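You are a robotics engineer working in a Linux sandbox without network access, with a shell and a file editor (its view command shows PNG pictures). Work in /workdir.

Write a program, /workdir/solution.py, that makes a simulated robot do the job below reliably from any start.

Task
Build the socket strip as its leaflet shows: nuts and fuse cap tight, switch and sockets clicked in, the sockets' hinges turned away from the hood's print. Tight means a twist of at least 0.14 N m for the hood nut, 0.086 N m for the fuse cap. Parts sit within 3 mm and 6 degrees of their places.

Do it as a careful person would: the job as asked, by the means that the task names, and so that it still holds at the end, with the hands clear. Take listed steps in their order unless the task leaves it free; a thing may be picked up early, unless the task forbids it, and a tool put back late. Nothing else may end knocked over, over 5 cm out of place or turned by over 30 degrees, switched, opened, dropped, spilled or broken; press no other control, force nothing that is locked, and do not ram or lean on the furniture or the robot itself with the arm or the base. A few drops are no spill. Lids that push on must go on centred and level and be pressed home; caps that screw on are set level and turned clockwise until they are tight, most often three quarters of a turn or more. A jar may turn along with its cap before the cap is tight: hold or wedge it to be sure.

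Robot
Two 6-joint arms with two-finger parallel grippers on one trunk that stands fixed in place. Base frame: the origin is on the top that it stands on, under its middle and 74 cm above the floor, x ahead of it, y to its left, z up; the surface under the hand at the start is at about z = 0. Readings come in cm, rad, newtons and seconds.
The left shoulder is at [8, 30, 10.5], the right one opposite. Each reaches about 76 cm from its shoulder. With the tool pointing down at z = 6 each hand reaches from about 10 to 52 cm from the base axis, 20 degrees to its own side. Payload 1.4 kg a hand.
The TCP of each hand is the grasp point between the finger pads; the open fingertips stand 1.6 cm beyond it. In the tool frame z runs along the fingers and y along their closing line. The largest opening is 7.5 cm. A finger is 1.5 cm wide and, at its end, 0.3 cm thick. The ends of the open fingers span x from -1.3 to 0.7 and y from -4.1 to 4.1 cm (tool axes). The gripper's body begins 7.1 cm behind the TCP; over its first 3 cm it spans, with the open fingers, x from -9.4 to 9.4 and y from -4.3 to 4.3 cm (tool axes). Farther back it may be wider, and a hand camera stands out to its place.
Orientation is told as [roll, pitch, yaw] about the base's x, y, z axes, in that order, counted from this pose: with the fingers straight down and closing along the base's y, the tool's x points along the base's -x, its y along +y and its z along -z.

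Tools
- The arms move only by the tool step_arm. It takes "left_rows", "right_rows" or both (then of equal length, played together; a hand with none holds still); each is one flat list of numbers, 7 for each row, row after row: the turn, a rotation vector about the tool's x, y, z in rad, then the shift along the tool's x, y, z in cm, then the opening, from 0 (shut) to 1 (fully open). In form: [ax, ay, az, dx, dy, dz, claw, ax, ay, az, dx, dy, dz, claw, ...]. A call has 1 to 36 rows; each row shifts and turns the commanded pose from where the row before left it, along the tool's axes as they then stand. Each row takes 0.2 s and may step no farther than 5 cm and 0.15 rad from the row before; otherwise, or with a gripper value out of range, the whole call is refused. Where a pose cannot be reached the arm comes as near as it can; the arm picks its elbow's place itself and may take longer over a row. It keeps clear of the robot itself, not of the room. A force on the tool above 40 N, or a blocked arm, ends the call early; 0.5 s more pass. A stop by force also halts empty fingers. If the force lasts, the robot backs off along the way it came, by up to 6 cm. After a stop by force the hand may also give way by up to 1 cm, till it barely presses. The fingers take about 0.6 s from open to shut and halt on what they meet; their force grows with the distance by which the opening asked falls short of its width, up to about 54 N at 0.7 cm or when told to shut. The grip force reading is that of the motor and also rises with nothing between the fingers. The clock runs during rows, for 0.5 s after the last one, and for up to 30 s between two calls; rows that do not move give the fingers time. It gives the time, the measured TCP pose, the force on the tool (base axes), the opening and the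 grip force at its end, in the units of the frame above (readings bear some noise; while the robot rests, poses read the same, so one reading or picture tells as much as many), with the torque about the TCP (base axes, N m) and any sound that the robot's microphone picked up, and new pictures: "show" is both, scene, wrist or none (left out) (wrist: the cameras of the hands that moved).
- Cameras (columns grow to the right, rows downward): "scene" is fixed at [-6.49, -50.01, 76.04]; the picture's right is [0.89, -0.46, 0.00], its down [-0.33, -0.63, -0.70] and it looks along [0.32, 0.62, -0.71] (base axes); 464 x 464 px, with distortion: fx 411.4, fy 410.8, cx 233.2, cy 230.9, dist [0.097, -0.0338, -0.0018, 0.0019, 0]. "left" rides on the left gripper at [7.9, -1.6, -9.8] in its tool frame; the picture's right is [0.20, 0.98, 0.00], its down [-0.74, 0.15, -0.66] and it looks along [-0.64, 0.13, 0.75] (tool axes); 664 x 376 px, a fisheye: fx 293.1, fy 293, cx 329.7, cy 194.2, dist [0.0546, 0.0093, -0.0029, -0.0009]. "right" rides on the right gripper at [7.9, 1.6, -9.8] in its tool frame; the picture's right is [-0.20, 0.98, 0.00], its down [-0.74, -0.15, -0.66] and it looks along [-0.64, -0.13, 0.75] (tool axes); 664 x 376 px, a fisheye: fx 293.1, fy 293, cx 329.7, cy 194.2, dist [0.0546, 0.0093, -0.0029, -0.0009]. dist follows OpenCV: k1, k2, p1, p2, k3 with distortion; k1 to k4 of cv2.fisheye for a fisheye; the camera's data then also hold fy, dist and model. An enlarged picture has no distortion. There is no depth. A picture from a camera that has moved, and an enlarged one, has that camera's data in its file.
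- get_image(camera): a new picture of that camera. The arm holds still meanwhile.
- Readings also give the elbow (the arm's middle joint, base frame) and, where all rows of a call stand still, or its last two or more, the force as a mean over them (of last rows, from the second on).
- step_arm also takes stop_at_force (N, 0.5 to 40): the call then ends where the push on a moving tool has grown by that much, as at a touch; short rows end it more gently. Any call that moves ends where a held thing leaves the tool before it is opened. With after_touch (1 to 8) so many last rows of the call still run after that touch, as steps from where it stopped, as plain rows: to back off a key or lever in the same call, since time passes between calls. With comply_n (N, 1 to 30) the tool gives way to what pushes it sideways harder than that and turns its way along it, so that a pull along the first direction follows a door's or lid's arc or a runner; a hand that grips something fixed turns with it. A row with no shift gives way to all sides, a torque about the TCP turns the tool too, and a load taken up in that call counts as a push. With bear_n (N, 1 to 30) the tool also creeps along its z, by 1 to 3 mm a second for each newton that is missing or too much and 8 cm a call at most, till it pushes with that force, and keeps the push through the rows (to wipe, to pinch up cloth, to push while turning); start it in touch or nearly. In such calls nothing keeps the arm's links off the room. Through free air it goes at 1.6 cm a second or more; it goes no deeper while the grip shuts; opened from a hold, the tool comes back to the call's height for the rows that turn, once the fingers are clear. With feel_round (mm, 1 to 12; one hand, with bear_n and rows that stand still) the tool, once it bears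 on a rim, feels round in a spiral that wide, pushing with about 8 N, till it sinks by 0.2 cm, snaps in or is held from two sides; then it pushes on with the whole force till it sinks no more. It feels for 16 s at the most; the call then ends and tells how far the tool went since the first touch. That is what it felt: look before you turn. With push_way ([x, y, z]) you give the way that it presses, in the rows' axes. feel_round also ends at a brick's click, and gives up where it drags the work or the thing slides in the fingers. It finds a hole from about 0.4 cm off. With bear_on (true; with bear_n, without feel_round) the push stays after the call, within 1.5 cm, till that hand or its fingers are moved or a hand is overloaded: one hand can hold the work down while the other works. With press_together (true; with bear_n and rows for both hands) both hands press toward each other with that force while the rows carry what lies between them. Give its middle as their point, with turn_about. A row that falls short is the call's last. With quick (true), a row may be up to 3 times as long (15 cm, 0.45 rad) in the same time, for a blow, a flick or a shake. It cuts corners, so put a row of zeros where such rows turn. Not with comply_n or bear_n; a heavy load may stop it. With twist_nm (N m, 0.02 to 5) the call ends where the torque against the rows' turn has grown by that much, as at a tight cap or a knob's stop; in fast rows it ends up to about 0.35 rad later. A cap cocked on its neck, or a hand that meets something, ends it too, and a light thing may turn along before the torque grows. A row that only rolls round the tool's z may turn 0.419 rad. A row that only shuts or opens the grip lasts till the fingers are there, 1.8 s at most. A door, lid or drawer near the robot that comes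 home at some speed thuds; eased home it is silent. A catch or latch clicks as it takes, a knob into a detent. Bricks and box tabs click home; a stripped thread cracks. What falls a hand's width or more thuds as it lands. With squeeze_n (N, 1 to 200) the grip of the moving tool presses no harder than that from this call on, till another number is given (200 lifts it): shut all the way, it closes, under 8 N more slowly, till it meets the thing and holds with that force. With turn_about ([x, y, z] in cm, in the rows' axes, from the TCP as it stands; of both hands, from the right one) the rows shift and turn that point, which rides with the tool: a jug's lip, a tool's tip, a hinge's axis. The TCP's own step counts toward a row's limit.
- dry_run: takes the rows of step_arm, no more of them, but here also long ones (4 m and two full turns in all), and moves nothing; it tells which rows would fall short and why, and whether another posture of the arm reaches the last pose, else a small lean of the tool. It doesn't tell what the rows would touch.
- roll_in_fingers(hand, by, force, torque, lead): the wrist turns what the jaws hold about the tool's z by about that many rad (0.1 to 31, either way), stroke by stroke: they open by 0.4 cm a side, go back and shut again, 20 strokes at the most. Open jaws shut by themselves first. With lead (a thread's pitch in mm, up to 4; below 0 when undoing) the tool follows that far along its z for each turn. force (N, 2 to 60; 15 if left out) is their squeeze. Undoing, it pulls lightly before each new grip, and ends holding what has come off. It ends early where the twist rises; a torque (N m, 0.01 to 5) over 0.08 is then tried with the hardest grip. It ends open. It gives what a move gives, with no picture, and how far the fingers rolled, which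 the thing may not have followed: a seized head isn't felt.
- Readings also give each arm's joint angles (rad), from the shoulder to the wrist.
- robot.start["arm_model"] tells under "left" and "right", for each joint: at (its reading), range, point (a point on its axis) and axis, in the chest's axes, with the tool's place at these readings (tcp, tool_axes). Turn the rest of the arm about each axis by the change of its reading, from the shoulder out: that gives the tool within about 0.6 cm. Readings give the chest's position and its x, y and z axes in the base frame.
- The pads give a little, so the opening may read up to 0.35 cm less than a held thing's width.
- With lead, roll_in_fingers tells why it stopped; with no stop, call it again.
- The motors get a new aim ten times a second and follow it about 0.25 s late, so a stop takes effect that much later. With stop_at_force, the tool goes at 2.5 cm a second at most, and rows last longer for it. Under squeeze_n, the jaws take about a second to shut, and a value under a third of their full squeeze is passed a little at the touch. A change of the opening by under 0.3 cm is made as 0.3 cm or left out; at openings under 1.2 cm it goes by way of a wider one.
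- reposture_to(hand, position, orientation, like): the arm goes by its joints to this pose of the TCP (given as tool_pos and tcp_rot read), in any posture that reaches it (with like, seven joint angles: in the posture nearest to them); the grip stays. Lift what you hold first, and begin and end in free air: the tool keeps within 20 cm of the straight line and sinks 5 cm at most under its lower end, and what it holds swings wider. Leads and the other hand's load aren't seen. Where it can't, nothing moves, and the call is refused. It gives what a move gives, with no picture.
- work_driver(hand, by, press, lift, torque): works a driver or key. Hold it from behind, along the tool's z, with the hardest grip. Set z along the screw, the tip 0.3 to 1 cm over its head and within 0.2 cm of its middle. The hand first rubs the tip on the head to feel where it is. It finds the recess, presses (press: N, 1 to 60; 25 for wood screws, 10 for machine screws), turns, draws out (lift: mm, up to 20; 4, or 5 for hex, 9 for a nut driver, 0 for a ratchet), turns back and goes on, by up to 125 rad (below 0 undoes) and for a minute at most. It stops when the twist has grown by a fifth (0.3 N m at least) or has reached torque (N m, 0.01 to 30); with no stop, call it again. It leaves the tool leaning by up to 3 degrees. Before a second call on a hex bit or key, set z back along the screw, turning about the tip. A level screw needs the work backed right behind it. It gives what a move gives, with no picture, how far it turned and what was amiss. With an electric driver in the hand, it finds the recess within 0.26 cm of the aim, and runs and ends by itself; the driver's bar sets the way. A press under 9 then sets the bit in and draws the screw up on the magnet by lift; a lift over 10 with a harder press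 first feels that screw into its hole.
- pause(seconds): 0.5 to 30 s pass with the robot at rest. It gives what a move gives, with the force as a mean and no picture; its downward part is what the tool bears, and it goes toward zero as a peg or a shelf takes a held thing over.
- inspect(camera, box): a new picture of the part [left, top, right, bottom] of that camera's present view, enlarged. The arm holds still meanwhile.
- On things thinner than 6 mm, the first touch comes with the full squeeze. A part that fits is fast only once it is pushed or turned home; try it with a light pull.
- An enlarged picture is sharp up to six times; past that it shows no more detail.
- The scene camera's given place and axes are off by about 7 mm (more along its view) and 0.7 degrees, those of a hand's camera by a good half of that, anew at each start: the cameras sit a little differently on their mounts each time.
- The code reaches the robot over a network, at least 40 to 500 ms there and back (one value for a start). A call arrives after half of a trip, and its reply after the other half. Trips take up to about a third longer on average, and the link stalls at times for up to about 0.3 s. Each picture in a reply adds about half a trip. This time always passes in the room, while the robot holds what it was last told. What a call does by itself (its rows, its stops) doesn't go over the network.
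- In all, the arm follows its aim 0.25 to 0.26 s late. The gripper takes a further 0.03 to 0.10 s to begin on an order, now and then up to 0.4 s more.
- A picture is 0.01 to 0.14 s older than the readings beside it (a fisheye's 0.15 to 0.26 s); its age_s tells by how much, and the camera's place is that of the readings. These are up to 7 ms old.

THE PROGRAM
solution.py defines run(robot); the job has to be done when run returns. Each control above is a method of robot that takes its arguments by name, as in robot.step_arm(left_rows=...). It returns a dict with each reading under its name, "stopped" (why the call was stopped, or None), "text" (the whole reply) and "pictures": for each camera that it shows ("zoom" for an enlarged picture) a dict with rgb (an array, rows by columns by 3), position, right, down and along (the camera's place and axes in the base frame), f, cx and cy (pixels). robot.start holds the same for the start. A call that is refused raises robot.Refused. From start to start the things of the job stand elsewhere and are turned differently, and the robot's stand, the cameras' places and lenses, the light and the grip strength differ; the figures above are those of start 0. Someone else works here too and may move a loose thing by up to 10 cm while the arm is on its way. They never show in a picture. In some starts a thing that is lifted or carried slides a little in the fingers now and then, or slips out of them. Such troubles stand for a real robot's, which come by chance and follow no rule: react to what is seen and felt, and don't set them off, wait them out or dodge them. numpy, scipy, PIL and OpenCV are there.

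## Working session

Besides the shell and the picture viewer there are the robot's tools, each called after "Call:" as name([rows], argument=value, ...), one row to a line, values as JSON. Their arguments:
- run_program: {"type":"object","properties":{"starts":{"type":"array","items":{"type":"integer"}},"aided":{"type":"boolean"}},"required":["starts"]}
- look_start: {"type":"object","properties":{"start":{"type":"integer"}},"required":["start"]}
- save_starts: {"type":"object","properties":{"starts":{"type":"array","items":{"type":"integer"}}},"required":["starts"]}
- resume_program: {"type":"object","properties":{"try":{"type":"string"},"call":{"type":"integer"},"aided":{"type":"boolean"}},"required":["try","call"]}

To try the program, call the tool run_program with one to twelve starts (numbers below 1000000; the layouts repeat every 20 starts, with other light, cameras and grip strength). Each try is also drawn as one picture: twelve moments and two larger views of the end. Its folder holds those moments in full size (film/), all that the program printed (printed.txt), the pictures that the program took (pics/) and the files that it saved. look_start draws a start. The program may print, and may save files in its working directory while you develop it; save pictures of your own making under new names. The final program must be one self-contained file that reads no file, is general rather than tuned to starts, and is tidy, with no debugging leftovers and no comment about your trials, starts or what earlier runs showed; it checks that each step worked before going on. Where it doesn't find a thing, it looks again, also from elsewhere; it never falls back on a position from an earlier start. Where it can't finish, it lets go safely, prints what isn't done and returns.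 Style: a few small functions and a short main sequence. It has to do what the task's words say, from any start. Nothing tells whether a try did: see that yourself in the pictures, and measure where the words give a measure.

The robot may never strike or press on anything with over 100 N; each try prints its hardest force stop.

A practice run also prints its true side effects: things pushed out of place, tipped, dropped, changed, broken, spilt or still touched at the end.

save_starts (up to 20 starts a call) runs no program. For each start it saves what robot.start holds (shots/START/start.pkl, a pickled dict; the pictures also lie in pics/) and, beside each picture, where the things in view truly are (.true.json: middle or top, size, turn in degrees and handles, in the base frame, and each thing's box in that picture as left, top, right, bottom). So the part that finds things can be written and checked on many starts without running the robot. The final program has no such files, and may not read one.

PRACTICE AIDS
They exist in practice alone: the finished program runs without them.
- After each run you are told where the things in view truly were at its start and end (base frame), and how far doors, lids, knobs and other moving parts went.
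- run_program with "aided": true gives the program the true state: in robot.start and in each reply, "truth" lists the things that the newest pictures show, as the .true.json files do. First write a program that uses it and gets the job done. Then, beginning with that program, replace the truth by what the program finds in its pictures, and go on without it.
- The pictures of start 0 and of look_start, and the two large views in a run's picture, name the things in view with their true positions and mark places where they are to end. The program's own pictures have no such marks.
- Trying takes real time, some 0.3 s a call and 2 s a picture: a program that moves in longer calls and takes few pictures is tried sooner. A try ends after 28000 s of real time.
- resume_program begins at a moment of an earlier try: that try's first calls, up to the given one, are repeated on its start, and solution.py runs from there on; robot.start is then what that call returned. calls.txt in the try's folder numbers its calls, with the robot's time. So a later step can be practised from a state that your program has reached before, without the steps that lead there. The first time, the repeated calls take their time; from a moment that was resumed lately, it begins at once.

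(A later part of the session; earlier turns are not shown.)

View /tmp/a.png

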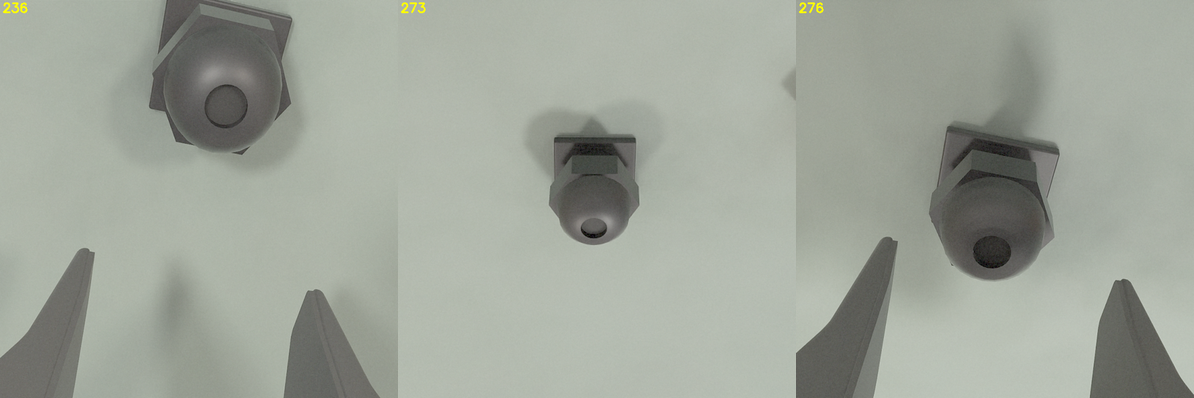

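```bash
cd /workdir && sed -n '/^\[135\]/,/^\[158\]/p' runs/047_start308/trace.txt | grep -v '  fit\|  spot' | cut -c1-330; echo; sed -n '/^\[162\] RES/,/^\[175\]/p' runs/047_start309/trace.txt | grep -v '  fit\|  spot' | cut -c1-330; grep -h -B1 -A6 'out of reach' runs/047_start313/trace.txt | cut -c1-300 | head -20
```

```text
[135] step_arm {'left_rows': 4} t 283.8 [34.53, 27.53, 4.98] F [0.4, -1.0, -0.3] w 3.53 
[135] RES ==== CHECKPOINT gland
[136] dry_run {'left_rows': 14} t None None F None w None left hand would fall short: row 11, 12, 13, 14 (row 11: the arm would meet the robot's body; short by 1.5 cm and 0.0 rad; no clear posture reaches the last pose from here; it does with the tool turned by [-0.087, 0.244, -0.052] rad about the base axes)
[137] step_arm {'left_rows': 10} t 289.8 [34.55, 27.54, 7.68] F [-0.3, -0.5, -1.2] w 3.53 
[138] step_arm {'left_rows': 6} t 291.6 [34.4, 27.57, 8.69] F [0.1, 0.0, -2.4] w 3.53 
[139] step_arm {'left_rows': 1} t 292.6 [34.42, 27.6, 8.74] F [-1.1, 0.0, -1.7] w 4.13 
[140] dry_run {'left_rows': 12} t None None F None w None every row is in reach
[141] step_arm {'left_rows': 12} t 295.7 [15.4, 26.25, 5.3] F [0.2, -1.2, 1.5] w 4.13 
[142] RES pick gland (14.9 27.3 0.0|108) left cost 17.7 yaw 180 tilt 0 lean 8 to (23.0 28.1 0.0|-120)
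[143] step_arm {'left_rows': 2} t 297.6 [15.38, 26.16, 2.56] F [-0.3, 1.0, 1.6] w 4.13 left hand out of reach, approached as far as the arm can: row 2 (row 2: the arm would meet the robot's body; short by 0.3 cm and 0.0 rad)
[143] RES    ! left hand out of reach, approached as far as the arm can: row 2 (row 2: the arm would meet the robot's body; short by 0.3 cm and 0.0 rad)
[144] reposture_to {'hand': 'right'} t 298.4 [26.9, -34.88, 20.81] F [1.5, -0.2, 0.1] w 7.49 
[145] reposture_to {'hand': 'left'} t 299.1 [15.37, 26.21, 2.55] F [-2.7, 0.6, -0.9] w 4.13 
[146] step_arm {'left_rows': 9} t 301.5 [15.33, 26.27, 2.22] F [0.3, -1.1, -0.4] w 4.13 
[147] step_arm {'left_rows': 9} t 303.9 [15.52, 26.16, 2.29] F [0.3, -1.2, -1.6] w 4.13 
[148] step_arm {'left_rows': 1} t 304.7 [15.63, 26.18, 2.44] F [-1.5, 1.7, -1.4] w 4.13 
[149] step_arm {'left_rows': 1, 'squeeze_n': 45} t 306.1 [15.58, 26.21, 2.39] F [-0.5, 0.3, -0.8] w 2.59 
[150] step_arm {'left_rows': 10} t 308.7 [15.8, 26.03, 9.94] F [0.5, 0.2, -0.7] w 2.59 
[151] RES    grip off (-10 -8 -29|-0.7 +4.0 +0.2) w 2.59
[152] step_arm {'left_rows': 24} t 314.4 [23.96, 29.93, 3.38] F [-0.1, 0.0, 2.1] w 2.59 
[153] step_arm {'left_rows': 8} t 316.6 [24.32, 30.1, 2.61] F [0.8, -0.6, 1.9] w 2.59 
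[154] step_arm {'left_rows': 1} t 317.4 [24.14, 30.05, 2.71] F [-1.7, 0.4, -1.7] w 2.59 
[155] step_arm {'left_rows': 1} t 318.4 [24.35, 30.1, 2.81] F [-1.8, 0.3, -1.0] w 3.39 
[156] step_arm {'left_rows': 9} t 320.8 [24.32, 30.04, 5.29] F [0.1, 0.0, -2.1] w 3.39 
[157] dry_run {'left_rows': 9} t None None F None w None every row is in reach
[158] step_arm {'left_rows': 10} t 323.5 [24.45, 29.83, 5.17] F [-0.2, 1.0, 1.9] w 4.2 

[162] RES   seating (-3 +4 +5|+0.0 -1.2 +0.1) base [-0.  -0.1]
[162] RES ==== CHECKPOINT block
[163] step_arm {'left_rows': 10} t 365.7 [34.47, 47.7, 6.97] F [0.9, 1.7, -1.9] w 3.42 
[164] step_arm {'left_rows': 7} t 367.9 [34.34, 47.61, 8.46] F [0.5, -0.5, -2.3] w 3.42 
[165] step_arm {'left_rows': 1} t 369.0 [34.36, 47.62, 8.52] F [1.1, 0.8, -1.2] w 5.22 
[166] dry_run {'left_rows': 19} t None None F None w None every row is in reach
[167] step_arm {'left_rows': 20} t 373.2 [11.72, 37.77, 7.2] F [-0.8, 1.7, 2.2] w 5.22 left hand out of reach, approached as far as the arm can: row 16 (row 16: the arm would meet the robot's body; short by 0.9 cm and 0.0 rad)
[167] RES    ! left hand out of reach, approached as far as the arm can: row 16 (row 16: the arm would meet the robot's body; short by 0.9 cm and 0.0 rad)
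[168] reposture_to {'hand': 'right'} t 374.2 [26.97, -34.91, 20.76] F [-0.1, 0.0, 0.6] w 7.5 
[169] reposture_to {'hand': 'left'} t 375.1 [11.62, 37.75, 7.17] F [-0.3, -0.2, -1.2] w 5.22 
[169] RES FAILURE the arm was stopped on its way
[170] step_arm {'left_rows': 5} t 376.9 [11.52, 37.62, 8.31] F [-1.5, -0.6, -2.4] w 5.22 
[171] step_arm {'left_rows': 6} t 377.8 [11.52, 37.57, 8.52] F [-0.7, 0.8, -1.3] w 5.22 left hand out of reach, approached as far as the arm can: row 1 (row 1: the arm would meet the robot's body; short by 0.7 cm and 0.017 rad)
[171] RES    ! left hand out of reach, approached as far as the arm can: row 1 (row 1: the arm would meet the robot's body; short by 0.7 cm and 0.017 rad)
[172] reposture_to {'hand': 'right'} t 378.8 [26.97, -34.91, 20.75] F [0.7, 0.1, 1.1] w 7.5 
[173] REFUSED reposture_to it found no way there; nothing moved
[173] RES REFUSED reposture_to it found no way there; nothing moved
[173] RES FAILURE the arm was stopped on its way
[173] RES SEARCH base
[174] dry_run {'left_rows': 9} t None None F None w None left hand would fall short: row 1 (row 1: the arm would meet the robot's body; short by 0.8 cm and 0.0 rad; another posture of the arm reaches the last pose)
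[175] dry_run {'left_rows': 9} t None None F None w None left hand would fall short: row 1 (row 1: the arm would meet the robot's body; short by 0.8 cm and 0.0 rad; another posture of the arm reaches the last pose)
[238] RES    grip off (+7 +10 -14|+0.0 -0.1 -0.2) w 2.13
[239] step_arm {'left_rows': 28} t 525.5 [14.72, 31.71, 8.86] F [0.8, 1.9, -0.7] w 2.13 left hand out of reach, approached as far as the arm can: row 9 (row 9: the arm would meet the robot's body; short by 0.1 cm and 0.052 rad)
[239] RES    ! left hand out of reach, approached as far as the arm can: row 9 (row 9: the arm would meet the robot's body; short by 0.1 cm and 0.052 rad)
[240] reposture_to {'hand': 'right'} t 526.4 [27.04, -34.89, 20.74] F [0.9, 0.1, 0.0] w 7.5 
[241] reposture_to {'hand': 'left'} t 527.3 [14.71, 31.69, 8.86] F [0.5, 0.8, -0.2] w 2.13 
[241] RES FAILURE the arm was stopped on its way
[241] RES SEARCH strip
[242] dry_run {'left_rows': 8} t None None F None w None every row is in reach
[243] step_arm {'left_rows': 10} t 530.3 [32.29, 31.88, 16.4] F [-3.7, -0.7, -2.0] w 2.13 
```

```bash
cd /workdir && wc -l src/*.py
```

```text
    48 src/a_geometry.py
    99 src/b_solids.py
   138 src/c_shapes.py
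   190 src/d_vision.py
   230 src/e_arm.py
   137 src/f_parts.py
    79 src/g_top.py
   121 src/h_scene.py
   124 src/i_motion.py
   201 src/j_plan.py
   125 src/k_search.py
   115 src/l_work.py
   189 src/m_fit.py
   183 src/n_fasten.py
    59 src/o_main.py
  2038 total
```

```bash
cd /workdir && cat src/e_arm.py src/i_motion.py
```

```text
# ---------------------------------------------------------------- arms

JOINTS = [0, 1, 3, 4, 5, 6]
DOWN = spin(y=180)
WIDEST = 7.5
POLE = np.outer(range(0, 40, 3), (0, 0, 1))
DRAG = np.array([0.0045, 0.012, 0.0085, 0.006, 0.005, 0.005])  # rad by which friction keeps each joint behind
STIFFNESS = np.array([80, 80, 80, 10, 10, 10]) * 100  # N cm per rad


class Failure(Exception):
    """A step did not work."""


def pointing(position, yaw=0.0, tilt=0.0):
    """A tool pose with the fingers down, facing yaw, and tilted forward by tilt."""
    return shift(*position) @ spin(z=yaw) @ spin(y=-tilt) @ DOWN


class Chain:
    """The kinematics of one arm: a swivel, three joints in an upright plane, and a wrist that leans and rolls."""

    def __init__(self, start, hand):
        model, chest = start["arm_model"][hand], np.array(start["chest position"])
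        self.zero, self.points, self.axes = (np.array(model[key])[JOINTS] for key in ("at", "point", "axis"))
        self.points = self.points + chest
        self.axes /= norm(self.axes, axis=1, keepdims=True)
        self.low, self.high = np.array(model["range"])[JOINTS].T
        self.home = pose(model["tcp"] + chest, Rotation.from_matrix(np.transpose(model["tool_axes"])).as_matrix())
        self.foot = self.points[0] * [1, 1, 0]
        lean, roll = apply(inv(self.home), self.points[4:])
        self.wrist = np.r_[roll[:2], lean[2]]
        self.links = norm(np.diff([*self.points[1:4], apply(self.home, self.wrist)], axis=0), axis=1)
        self.shoulder = complex(self.points[1, 2], norm((self.points[1] - self.foot)[:2]))
        self.signs = np.sign(self.axes[range(6), [2, 1, 1, 1, 0, 2]])
        self.datum = self.zero - self.signs * self.bends(self.home)

    def posture(self, angles):
        """The tool's pose, the joints' axes and a point on each."""
        turn, offset, axes, points = np.eye(3), np.zeros(3), np.zeros((6, 3)), np.zeros((6, 3))
        for i, angle in enumerate(angles - self.zero):
            axes[i], points[i] = turn @ self.axes[i], turn @ self.points[i] + offset
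            turn = turn @ cv2.Rodrigues(self.axes[i] * angle)[0]
            offset = points[i] - turn @ self.points[i]
        return pose(offset, turn) @ self.home, axes, points

    def motion(self, angles):
        """The tool's pose and how each joint shifts and turns it."""
        frame, axes, points = self.posture(angles)
        return frame, np.vstack([np.cross(axes, frame[:3, 3] - points).T, axes.T])

    def spine(self, angles):
        """Points along the middle of the arm, from its foot to its wrist."""
        frame, _, points = self.posture(angles)
        joints = [self.foot + [0, 0, 3], *points[1:4], apply(frame, self.wrist)]
        return np.vstack([np.linspace(a, b, 9) for a, b in zip(joints, joints[1:])])

    def tool(self, angles):
        return self.posture(angles)[0]

    def bends(self, frame):
        """The angles between the links that put the tool at the frame; not numbers if it is too far."""
        x, y, z = apply(frame, self.wrist) - self.foot
        swivel = np.arctan2(y, x)
        turn = pose(turn=(0, 0, -swivel)) @ frame @ DOWN
        pitch, lean, roll = np.arctan2(turn[0, 2], turn[2, 2]), -np.arcsin(turn[1, 2]), np.arctan2(*turn[1, :2])
        upper, fore, hand = self.links
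        span = complex(z, np.hypot(x, y)) + hand * np.exp(1j * pitch) - self.shoulder
        cosine = (abs(span) ** 2 - upper ** 2 - fore ** 2) / (2 * upper * fore)
        elbow = np.arccos(cosine) if abs(cosine) < 0.98 else np.nan
        rise = np.angle(span) - np.angle(upper + fore * np.exp(1j * elbow))
        return np.array([swivel, rise, elbow, pitch - rise - elbow, lean, roll])

    def solve(self, frame):
        return self.datum + self.signs * self.bends(frame)

    def polish(self, frame, angles):
        """Bring angles that nearly give the frame right onto it."""
        now, rates = self.motion(angles)
        miss = np.r_[frame[:3, 3] - now[:3, 3], cv2.Rodrigues(frame[:3, :3] @ now[:3, :3].T)[0].ravel()]
        return angles + np.linalg.solve(rates, miss)


class Arm:
    """One arm with its camera. Its error, six joint offsets and a shift, is found by looking."""

    def __init__(self, robot, hand):
        self.robot, self.hand, self.chain = robot, hand, Chain(robot.start, hand)
        self.lens = robot.start["pictures"][hand]
        self.error, self.opening, self.load, self.grip = np.zeros(9), WIDEST, None, None
        self.partner, self.snaps, self.astray = None, 0, False
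        self.snags = []  # the postures in which it has been blocked
        self.note(robot.start)
        self.aim, self.command = self.read, self.tool
        axes = Rotation.from_matrix(np.transpose([self.lens[key] for key in ("right", "down", "along")]))
        self.mount = inv(self.tool) @ pose(self.lens["position"], axes.as_matrix())

    def note(self, reply):
        self.reply = reply
        turn = Rotation.from_euler("xyz", self.reading("tcp_rot")).as_matrix()
        frame = pose(self.reading("tool_pos"), turn) @ DOWN
        self.read = self.chain.polish(frame, np.array(self.reading("joint angles"))[JOINTS])

    def reading(self, name):
        return self.reply[f"{self.hand}_{name}"]

    def tool_at(self, angles):
        """Where the tool truly is at these readings."""
        return shift(*self.error[6:]) @ self.chain.tool(angles + self.error[:6])

    @property
    def tool(self):
        return self.tool_at(self.read)

    @property
    def width(self):
        return self.reading("gripper_width")

    @property
    def spine(self):
        return self.chain.spine(self.read)

    def solve(self, frame):
        """The readings at which the tool is truly at the frame."""
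        frame = shift(*-self.error[6:]) @ frame
        angles = self.chain.solve(frame)
        if np.isnan(angles).any():
            raise Failure(f"the {self.hand} arm is too short")
        return self.chain.polish(frame, angles) - self.error[:6]

    def room(self, frame):
        """By how many rad the joints stay within their limits with the tool at the frame."""
        angles = self.chain.solve(shift(*-self.error[6:]) @ frame) - self.error[:6]
        room = np.minimum(angles - self.chain.low, self.chain.high - angles).min()
        return -1.0 if np.isnan(room) else room

    def rows(self, route, pace=1.0):
        """Rows, rounded as the robot takes them, through a list of joint angles, and the pose that they command."""
        rows, begin, command = [], self.aim, self.command
        for goal in np.clip(route, self.chain.low + 0.003, self.chain.high - 0.003):
            for count in itertools.count(max(1, int(np.abs(goal - begin).max() / 0.2 / pace))):
                frames = [self.chain.tool(angles) for angles in np.linspace(begin, goal, count + 1)]
                steps = [twist(inv(a) @ b) for a, b in zip(frames, frames[1:])]
                if max(max(norm(step[:3]) / 4.8, norm(step[3:]) / 0.148) for step in steps) < pace:
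                    break
            for frame in frames[1:]:
                step = twist(inv(command) @ frame)
                way, turn = step[:3].round(2), step[3:].round(4)
                rows.append([*turn, *way, self.opening / WIDEST])
                command = command @ pose(way, turn)
            begin = goal
        return np.array(rows), command

    def allows(self, route):
        """Whether the robot can follow the route without meeting itself, by its readings and as it truly stands."""
        route = [*route, route[-1] + self.error[:6]]
        rows = next(rows for rows, _ in (self.rows(route, pace) for pace in (1, 2, 4)) if len(rows) <= 36)
        return "fall short" not in self.robot.dry_run(**{self.hand + "_rows": rows.ravel().tolist()})["text"]

    def reset_aims(self):
        """Tell both arms to stay where they are, so that their aims are known again; one that refuses is astray."""
        self.partner.note(self.reply)
        for arm in (self.partner, self):
            arm.aim, arm.command, arm.astray = arm.read, arm.chain.tool(arm.read), True
            with contextlib.suppress(self.robot.Refused):
                arm.note(self.robot.reposture_to(hand=arm.hand, position=arm.reading("tool_pos"),
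                                                 orientation=arm.reading("tcp_rot")))
                arm.astray = False

    def play(self, route, pace=1.0, **options):
        """Follow the route; returns whether it ran to its end."""
        rows, self.command = self.rows(route, pace)
        self.aim = np.clip(route[-1], self.chain.low + 0.003, self.chain.high - 0.003)
        for first in range(0, len(rows), 36):
            self.note(self.robot.step_arm(**{self.hand + "_rows": rows[first:first + 36].ravel().tolist()}, **options))
            self.snaps += "heard: snap" in self.reply["text"]
            if self.reply["stopped"] or "out of reach" in self.reply["text"]:
                if "blocked" in self.reply["text"] or "out of reach" in self.reply["text"]:
                    self.snags.append(self.read)
                self.reset_aims()
                return False
        return True

    def picture(self, point, radius):
        """An enlarged picture of what lies within the radius round a point."""
        seen = apply(inv(self.tool @ self.mount), point)
        lens = self.lens
        matrix = np.array([[lens["f"], 0, lens["cx"]], [0, lens["fy"], lens["cy"]], [0, 0, 1]])
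        middle = cv2.fisheye.projectPoints(seen[None, None], np.zeros(3), np.zeros(3), matrix, np.array(lens["dist"]))[0]
        half = np.clip(lens["f"] * np.arctan(radius / norm(seen)), 56, 230) * np.array([1, 0.5])
        middle = np.clip(middle.ravel(), half, lens["rgb"].shape[1::-1] - half)
        reply = self.robot.inspect(camera=self.hand, box=np.r_[middle - half, middle + half].astype(int).tolist())
        return HandPicture(self, reply["pictures"]["zoom"])


class HandPicture(Picture):
    """A picture from a hand's camera, whose place follows the arm's calibration."""

    def __init__(self, arm, data):
        super().__init__(data, None)
        self.arm, self.read, self.width = arm, arm.read, round(arm.width, 1)
        self.update()
        hidden = np.zeros(self.rgb.shape[:2], np.uint8)
        loads = [apply(arm.grip, arm.load.shape.points)] if arm.load else []
        for points in [solid.points for solid in hand_shape(self.width).solids[:5]] + loads:
            cv2.fillConvexPoly(hidden, cv2.convexHull(self.pixels(apply(self.tool, points)).astype(np.int32)), 1)
        hand = apply(arm.partner.tool, [(0, 0, -3), (-5, 0, -9), (6, 0, -9)])
        for point in [*arm.spine, *arm.partner.spine, *hand, *POLE]:
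            depth = apply(inv(self.frame), point)[2]
            if depth > 10:
                cv2.circle(hidden, self.pixels(point).astype(int).tolist(), int(4.5 * self.f / depth), 1, -1)
        self.free = 1 - cv2.dilate(hidden, np.ones((15, 15)))

    def tones(self):
        """The picture's tones, balanced by the mat, which fills most of what lies below the camera."""
        pixels = np.mgrid[:self.size[0]:8, :self.size[1]:8].reshape(2, -1).T
        rays = self.rays(pixels)
        below = (self.free[pixels[:, 1], pixels[:, 0]] > 0) & (rays[:, 2] < -0.6 * norm(rays, axis=1))
        colours = self.rgb[pixels[below, 1], pixels[below, 0]]
        off = (tones(colours) - tones(MAT))[:, :2]
        for width in (0.15, 0.08, 0.04):
            near = norm(off, axis=1) < max(width, np.percentile(norm(off, axis=1), 10))
            off -= np.median(off[near], axis=0)
        return tones(cv2.blur(self.rgb, (3, 3)) * (MAT / np.median(colours[near], axis=0)))

    def update(self):
        self.tool = self.arm.tool_at(self.read)
        self.frame = self.tool @ self.arm.mount
        self.fingers = Body(finger_shape(self.width), self.tool, blind=True)
# ---------------------------------------------------------------- moving

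CRUISE = 7.5  # the height at which fingertips and loads cross the table
ROOM = 0.04  # rad that joints keep from their limits


def lowest(arm, frame):
    """The height of the lowest point of the hand and its load with the tool at the frame."""
    points = hand_shape(round(arm.opening, 1)).points
    if arm.load:
        points = np.vstack([points, apply(arm.grip, arm.load.shape.points)])
    return apply(frame, points)[:, 2].min()


def raised(arm, frame, height=CRUISE):
    """The frame lifted till all is above the height, and leaned outward as far as the joints need it."""
    x, y, _ = frame[:3, 3] - arm.chain.foot
    axis = np.array([y, -x, 0]) / np.hypot(x, y)
    for inward, lean in itertools.product((0, 3, 6), np.radians(np.arange(0, 50, 2))):
        leaned = pose(frame[:3, 3] + inward * np.cross(axis, [0, 0, 1]), pose(turn=axis * lean)[:3, :3] @ frame[:3, :3])
        leaned = shift(z=max(height - lowest(arm, leaned), 0)) @ leaned
        if arm.room(leaned) > ROOM / 2:
            return leaned
    raise Failure("the arm cannot rise there")


def straight(arm, start, end, step=2.5):
    """Joint angles along the straight way between two frames."""
    way = twist(inv(start) @ end)
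    count = 1 + int(max(norm(way[:3]) / step, norm(way[3:]) / 0.14))
    frames = [start @ pose(*np.split(way * share / count, 2)) for share in range(1, count)]
    return [*(arm.solve(frame) for frame in frames if arm.room(frame) > -1), arm.solve(end)]


def leading(arm, route):
    """The route with its end pushed on by as much as friction keeps the joints back."""
    before = [arm.read, *route][-2]
    return [*route[:-1], route[-1] + DRAG * np.tanh((route[-1] - before) / 0.003)]


def upright_way(arm, frame):
    """Joint angles from the frame straight up, as far as the joints allow, and on to the height for crossing."""
    top = raised(arm, frame)
    rungs = [shift(z=z) @ frame for z in np.arange(0, min(top[2, 3] - frame[2, 3], 4.6), 1.5)]
    rungs = [frame, *itertools.takewhile(lambda rung: arm.room(rung) > 0, rungs[1:])]
    return [*map(arm.solve, rungs), *straight(arm, rungs[-1], top)]


def way_to(arm, frame):
    """The route up, across the table and down to the frame."""
    up, down = upright_way(arm, arm.tool), upright_way(arm, frame)[::-1]
    between = np.linspace(up[-1], down[0], 2 + int(np.abs(up[-1] - down[0]).max() / 0.4))[1:-1]
    return [*up[1:], *(arm.solve(raised(arm, arm.tool_at(angles), CRUISE - 0.5)) for angles in between), *down]


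def travel(arm, frame):
    """Go up, across and down to the frame, and come to rest there."""
    if arm.astray:
        arm.play(upright_way(arm, arm.tool))
        arm.reset_aims()
    route = leading(arm, way_to(arm, frame))
    if not arm.play([*route, *[route[-1]] * 3]):
        raise Failure("the arm was stopped on its way")


def move(arm, frame, step=2.5, **options):
    return arm.play(leading(arm, straight(arm, arm.tool, frame, step)), **options)


def shaking(route, first, last, shoulder=1.0):
    """The route with a shake on it that frees the joints from friction; its size goes from first to last."""
    sizes = np.linspace(first, last, len(route)) * (-1) ** np.arange(len(route))
    return [*(np.array(route) + sizes[:, None] * DRAG * [1, shoulder, -1, 1, 1, 1]), route[-1]]


def settle(arm, frame, tolerance=0.08, tries=3):
    """Bring the tool right to the frame."""
    goal = aim = arm.solve(frame)
    for _ in range(tries):
        miss = twist(inv(frame) @ arm.tool)
        if norm(miss[:2]) < tolerance and abs(miss[2]) < 2 * tolerance and norm(miss[3:]) < 0.01:
            break
        arm.play(shaking([aim] * 8, 1.8, 0.6))
        aim = aim + 0.5 * (goal - arm.read)


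def ease_up(arm, height):
    """Rise straight up with the joints kept free, so that the hand does not swerve."""
    rungs = [shift(z=z) @ arm.tool for z in np.linspace(0, height, 2 + int(abs(height) / 0.35))[1:]]
    route = [arm.solve(rung) for rung in itertools.takewhile(lambda rung: arm.room(rung) > -0.02, rungs)]
    arm.play(shaking(route or [arm.read], 1.2, 1.2))


def pushing(arm, angles, force):
    """The aim that makes the soft joints push the tool down with the force while they stand at the angles."""
    return angles - force * arm.chain.motion(angles + arm.error[:6])[1][2] / STIFFNESS


def press(arm, force):
    """Push straight down with the force, and let up again."""
    arm.play([pushing(arm, arm.read, share * force) for share in (0.2, 0.4, 0.6, 0.8, 1, 1, 1)])
    arm.play([pushing(arm, arm.read, share * force) for share in (0.6, 0.3, 0)])


def set_fingers(arm, opening, **options):
    arm.opening = opening
    arm.play([arm.aim], **options)


def get_clear(arm):
    """Raise the hand, with nothing in its fingers but its load."""
    if not arm.load and not arm.opening:
        set_fingers(arm, min(arm.width + 0.8, WIDEST))
    if lowest(arm, arm.tool) < 6:
        ease_up(arm, min(6.5 - lowest(arm, arm.tool), 3))
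        travel(arm, raised(arm, arm.tool))


def park(arm):
    """Fold the arm up, out of the other's way."""
    side = np.sign(arm.chain.foot[1])
    spot = pointing(arm.chain.foot + [21, 5 * side, 21], 13 * side, 30)
    if norm((arm.tool - spot)[:3, 3]) > 4:
        travel(arm, spot)
```

```bash
cd /workdir && cat src/j_plan.py
```

```text
# ---------------------------------------------------------------- choosing an arm and a grip

# In a part's frame: where the fingertips go, which way the tool faces, and the part's width between the fingers.
Hold = namedtuple("Hold", "tips yaw width")
HOLDS = {
    "bar": [Hold((0, 0, 0.3), yaw, 0.6) for yaw in (0, 180)],
    "gland": [Hold((-2.05, 0, 0.7), 0, 2.77), Hold((-1.5, 0, 0.75), 180, 2.77)],
    "block": [Hold((0, 0, 0.85), yaw, 1.8 if yaw % 180 else 3.8) for yaw in range(0, 360, 90)],
    "hood": [Hold((0, 0, 1.6), yaw, 6) for yaw in (0, 180)],
    "nut": [Hold((0, 0, 0.3), yaw, 2.14) for yaw in range(0, 360, 20)],
    "fuse": [Hold((0, 0, 2.1), yaw, 0.6) for yaw in range(0, 360, 30)],
    "cap": [Hold((0, 0, 0.6), yaw, 1.94) for yaw in range(0, 360, 30)],
    "switch": [Hold((0, 0, 1.35), yaw, 3.3) for yaw in (0, 180)],
    "socket": [Hold((0, 0, 3.07), yaw, 4.35) for yaw in (90, 270)],
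}
TILTS, LEANS = (0, 10, 20, 30, 40, -10, -20, -30, -38), (0, 8, -8, 16, -16)
STEEP = (47, 54, -47, -54)  # the tilts that stand a tipped part up again
Grip = namedtuple("Grip", "cost arm hold tilt lean gape goal", defaults=[0, 0, None, None])


def tool_for(hold, tilt=0, lean=0):
    """The tool's pose in the part's frame, tilted about the fingers' closing line and leaned to a side."""
    rise = np.abs(np.sin(np.radians([tilt, lean]))) @ [0.5, hold.width / 3 * (hold.tips[2] < 1)]
    return shift(z=rise) @ pointing(hold.tips, hold.yaw, tilt) @ spin(x=lean) @ shift(z=-FINGERTIP)


def holding(part, grip):
    """The tool's pose once the fingers are shut. Only a bar is narrow enough to follow their lean."""
    return tool_for(grip.hold, grip.tilt, 0 if part.kind == "bar" else grip.lean)


def clearance(scene, part, tool, width):
    """The gap, up to 1 cm, between the hand and everything but the part."""
    hand = hand_shape(round(width, 1))
    gap = min(1, 3 * apply(tool, hand.points)[:, 2].min())
    for other in scene.obstacles(but=part):
        if other.shape.gap(apply(inv(other.frame), tool[None, :3, 3]), 17) < 17:
            gap = other.shape.gap(apply(inv(other.frame) @ tool, hand.wire), gap)
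            gap = hand.gap(apply(inv(tool) @ other.frame, other.shape.points), gap)
    return gap


def trunk_gap(tool, width):
    """About how far the hand, taken as a few balls, stays from the trunk."""
    finger = [(-0.6, -0.3, -0.9, 1), (0.3, 2.2, -5.4, -0.2), (-6.2, 0.6, -4.6, 1.3)]
    balls = np.array([(-6.8, 0, -11.3, 3.8), (9.1, 0, -9.9, 2),
                      *((x, side * (width / 2 + y), z, radius) for x, y, z, radius in finger for side in (-1, 1))])
    return (TRUNK.distance(apply(tool, balls[:, :3])) - balls[:, 3]).min()


def risk(scene, arm, part, tool, width, rise=2.5):
    """How undesirable it is to have the hand there and rise from there: infinite if it cannot be."""
    room = arm.room(tool)
    room = min(room, arm.room(shift(z=rise) @ tool)) if room > 0 else 0
    gap = clearance(scene, part, tool, width) if room > ROOM / 2 else -1
    if gap < -0.4:
        return np.inf
    angles = arm.solve(tool)
    snags = sum(np.exp(-norm(angles - snag) ** 2 / 0.15) for snag in arm.snags)
    cramped = max(2.5 - min(trunk_gap(tool, width), trunk_gap(arm.chain.tool(angles), width)), 0)
    return 0.15 / room + 10 * (1 - gap) ** 3 + 20 * snags + (2 * cramped ** 2 if cramped < 4 else np.inf)


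def ranked(grips):
    return sorted((grip for grip in grips if grip.cost < np.inf), key=lambda grip: grip.cost)


def leaning(grips):
    """The grips with each lean that leaves both fingers on the part."""
    return [grip._replace(cost=grip.cost + (lean / 5) ** 2, lean=lean) for grip in grips for lean in LEANS
            if abs(lean) * grip.hold.width < 50]


def taking(scene, part, start, grips, most=8):
    """The best of the grips that can be had with the part at the start; among others the fingers open less."""
    found = []
    for grip in ranked(grips):
        if len(found) >= most and grip.cost > found[most - 1].cost:
            break
        for spare, extra in ((1.4, 0), (0.7, 2)):
            gape = min(grip.hold.width + spare, WIDEST)
            cost = risk(scene, grip.arm, part, start @ tool_for(grip.hold, grip.tilt, grip.lean), gape, 1.8)
            found = ranked([*found, grip._replace(cost=grip.cost + cost + extra, gape=gape)])
            if cost < 3:
                break
    return found[:most]


def leaving(scene, part, grip, goals):
    """The grip with the best of the goals for it to leave the part at."""
    costs = [risk(scene, grip.arm, part, goal @ holding(part, grip), grip.hold.width + 0.3) for goal in goals]
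    return grip._replace(cost=grip.cost + min(costs), goal=goals[np.argmin(costs)])


def seating_grips(scene, part):
    """The grips with which the part can be brought to the mouth of its seat: upright, unless the part is round."""
    mouth = shift(z=FITS[part.kind].entry) @ scene.strip.frame @ part.seat
    goals = [mouth @ spin(z=turn) for turn in range(0, 360, part.symmetry or 30)]
    holds, grips, tilts = HOLDS[part.kind], [], STEEP if part is scene.fuse and part.is_tipped else TILTS[:3]
    for arm, tilt in itertools.product(scene.arms, [0] if part.symmetry else tilts):
        if part.symmetry:
            grips += [leaving(scene, part, Grip(0, arm, hold), goals) for hold in holds]
        elif part.kind == "fuse" or len(yaw_span(arm, apply(mouth, (0, 0, 0.5)))) > 12:
            grip = leaving(scene, part, Grip((tilt / 8) ** 2, arm, holds[0], tilt), goals)
            grips += [grip._replace(hold=hold, goal=grip.goal @ spin(z=-hold.yaw)) for hold in holds]
    return ranked(grips)


def yaw_span(arm, point):
    """The longest run of headings, clockwise in steps of 10 degrees, in which the hand can stand over a point."""
    runs = itertools.groupby(range(360, -361, -10), lambda yaw: arm.room(pointing(point, yaw)) > 0.08)
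    return max((list(yaws) for fine, yaws in runs if fine), key=len, default=[])


def free_places(scene, part):
    """Poses on the open table between the arms and the strip where the part would have room."""
    x, y = scene.strip.frame[:2, 3]
    spots = itertools.product(np.arange(17, x + 13, 2.0), np.arange(y - 28, y + 28, 2.0))
    places = [shift(*spot) @ spin(z=turn) for spot in spots for turn in range(0, 360, 30)]
    outline = part.shape.points * [1, 1, 0] if part.is_long else disc(part.radius, [0], MAT, sides=8).points
    outline = np.vstack([outline * share + [0, 0, 0.2] for share in (0, 0.3, 0.6, 1)])[::1 + len(outline) // 20]
    points = np.array([apply(place, outline) for place in places])
    room = np.full(len(places), 2.5)
    for other in scene.obstacles(but=part):
        local = apply(inv(other.frame), points)
        outside = np.maximum(other.low - local, local - other.high)[..., :2]
        room = np.minimum(room, norm(np.maximum(outside, 0), axis=2).min(1))
    return [place for place, gap in zip(places, room) if gap >= max(np.sort(room)[-200], 1)]


def freedom(arm, tool):
    """A quick measure, up to 0.3, of the room that the joints and the trunk leave the hand."""
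    room = min(arm.room(tool), 0.3)
    return min(room, trunk_gap(tool, 4) / 10) if room > 0 and tool[0, 3] < 30 else room


def relay_holds(part):
    """On the open table a part is held lower than for its seat: a socket by its flange, a tipped part by its middle."""
    if part.is_tipped:
        holds = [Hold(part.centre, yaw, (part.high - part.low)[0 if yaw % 180 else 1]) for yaw in range(0, 360, 90)]
        return [hold for hold in holds if hold.width < WIDEST]
    if part.kind == "socket":
        return [Hold((0, 0, 1.6), yaw, 5) for yaw in (90, 270)]
    return [hold._replace(tips=(*hold.tips[:2], max(hold.tips[2] - 0.4, 0.3))) for hold in HOLDS[part.kind]]


def relay_grips(scene, part, seating):
    """Grips that bring the part to a free place from which a seating grip can take it."""
    tilts, drop = (TILTS + STEEP, shift(z=0.7)) if part.is_tipped else (TILTS, shift())
    grips = [Grip((tilt / 15) ** 2, arm, hold, tilt) for arm in scene.arms for hold in relay_holds(part) for tilt in tilts]
    seating = [grip for grip in seating if grip.cost < seating[0].cost + 2][:None if part.symmetry else 1]
    places, found = free_places(scene, part), []
    ease = [max(freedom(grip.arm, place @ tool_for(grip.hold, grip.tilt)) for grip in seating) for place in places]
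    for grip in taking(scene, part, part.frame, leaning(grips), 24):
        turn = spin(z=0 if part.symmetry else -grip.hold.yaw)  # a round part is taken again from the same side
        tool = turn @ holding(part, grip)
        merit = [min(room, freedom(grip.arm, place @ tool)) - 0.002 * norm((place - part.frame)[:2, 3])
                 for place, room in zip(places, ease)]
        goals = [places[index] for index in np.argsort(merit)[-12:]]
        goals = [goal for goal in goals if any(then.cost < seating[0].cost + 3 for then in taking(scene, part, goal, seating, 1))]
        found += [leaving(scene, part, grip, [drop @ goal @ turn for goal in goals])] if goals else []
    return ranked(found)


def load_gap(arm, angles):
    """How far the load stays from the middle of the robot's pole and arms."""
    if not arm.load:
        return np.inf
    robot = np.vstack([arm.chain.spine(angles)[:24], arm.partner.spine, POLE])
    local = apply(inv(arm.tool_at(angles) @ arm.grip), robot)
    return norm(local - np.clip(local, arm.load.low, arm.load.high), axis=1).min()


def can_reach(arm, tool, opening):
    """Whether the arm and its load can get to a pose without meeting the robot, which judges by the fingers as they are."""
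    park(arm.partner)
    with contextlib.suppress(Failure):
        if not arm.load and trunk_gap(tool, WIDEST) < 3 and abs(arm.opening - opening) > 0.3:
            get_clear(arm)
            set_fingers(arm, opening)
        route = way_to(arm, tool)
        return all(load_gap(arm, angles) >= min(load_gap(arm, arm.read) - 0.5, 8) for angles in route) and arm.allows(route)


def grip_options(scene, part):
    """Grips for a part, the best first, and whether they can seat it; if not, they have a free place as their goal."""
    seating = seating_grips(scene, part)
    direct = taking(scene, part, part.frame, leaning(seating) if part.kind == "bar" else seating)
    easy = [grip for grip in direct if grip.cost < seating[0].cost + 6]
    yield from ((grip, True) for grip in easy)
    options = [(grip.cost, grip, True) for grip in direct[len(easy):]]
    if seating and part is not scene.fuse:
        options += [(grip.cost + seating[0].cost + 3, grip, False) for grip in relay_grips(scene, part, seating)]
    yield from (option[1:] for option in sorted(options, key=lambda option: option[0]))


def choose_grip(scene, part):
    for grip, direct in grip_options(scene, part):
        if can_reach(grip.arm, part.frame @ tool_for(grip.hold, grip.tilt, grip.lean), grip.gape):
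            return grip, direct
    raise Failure(f"no hand can take the {part.name}")
```

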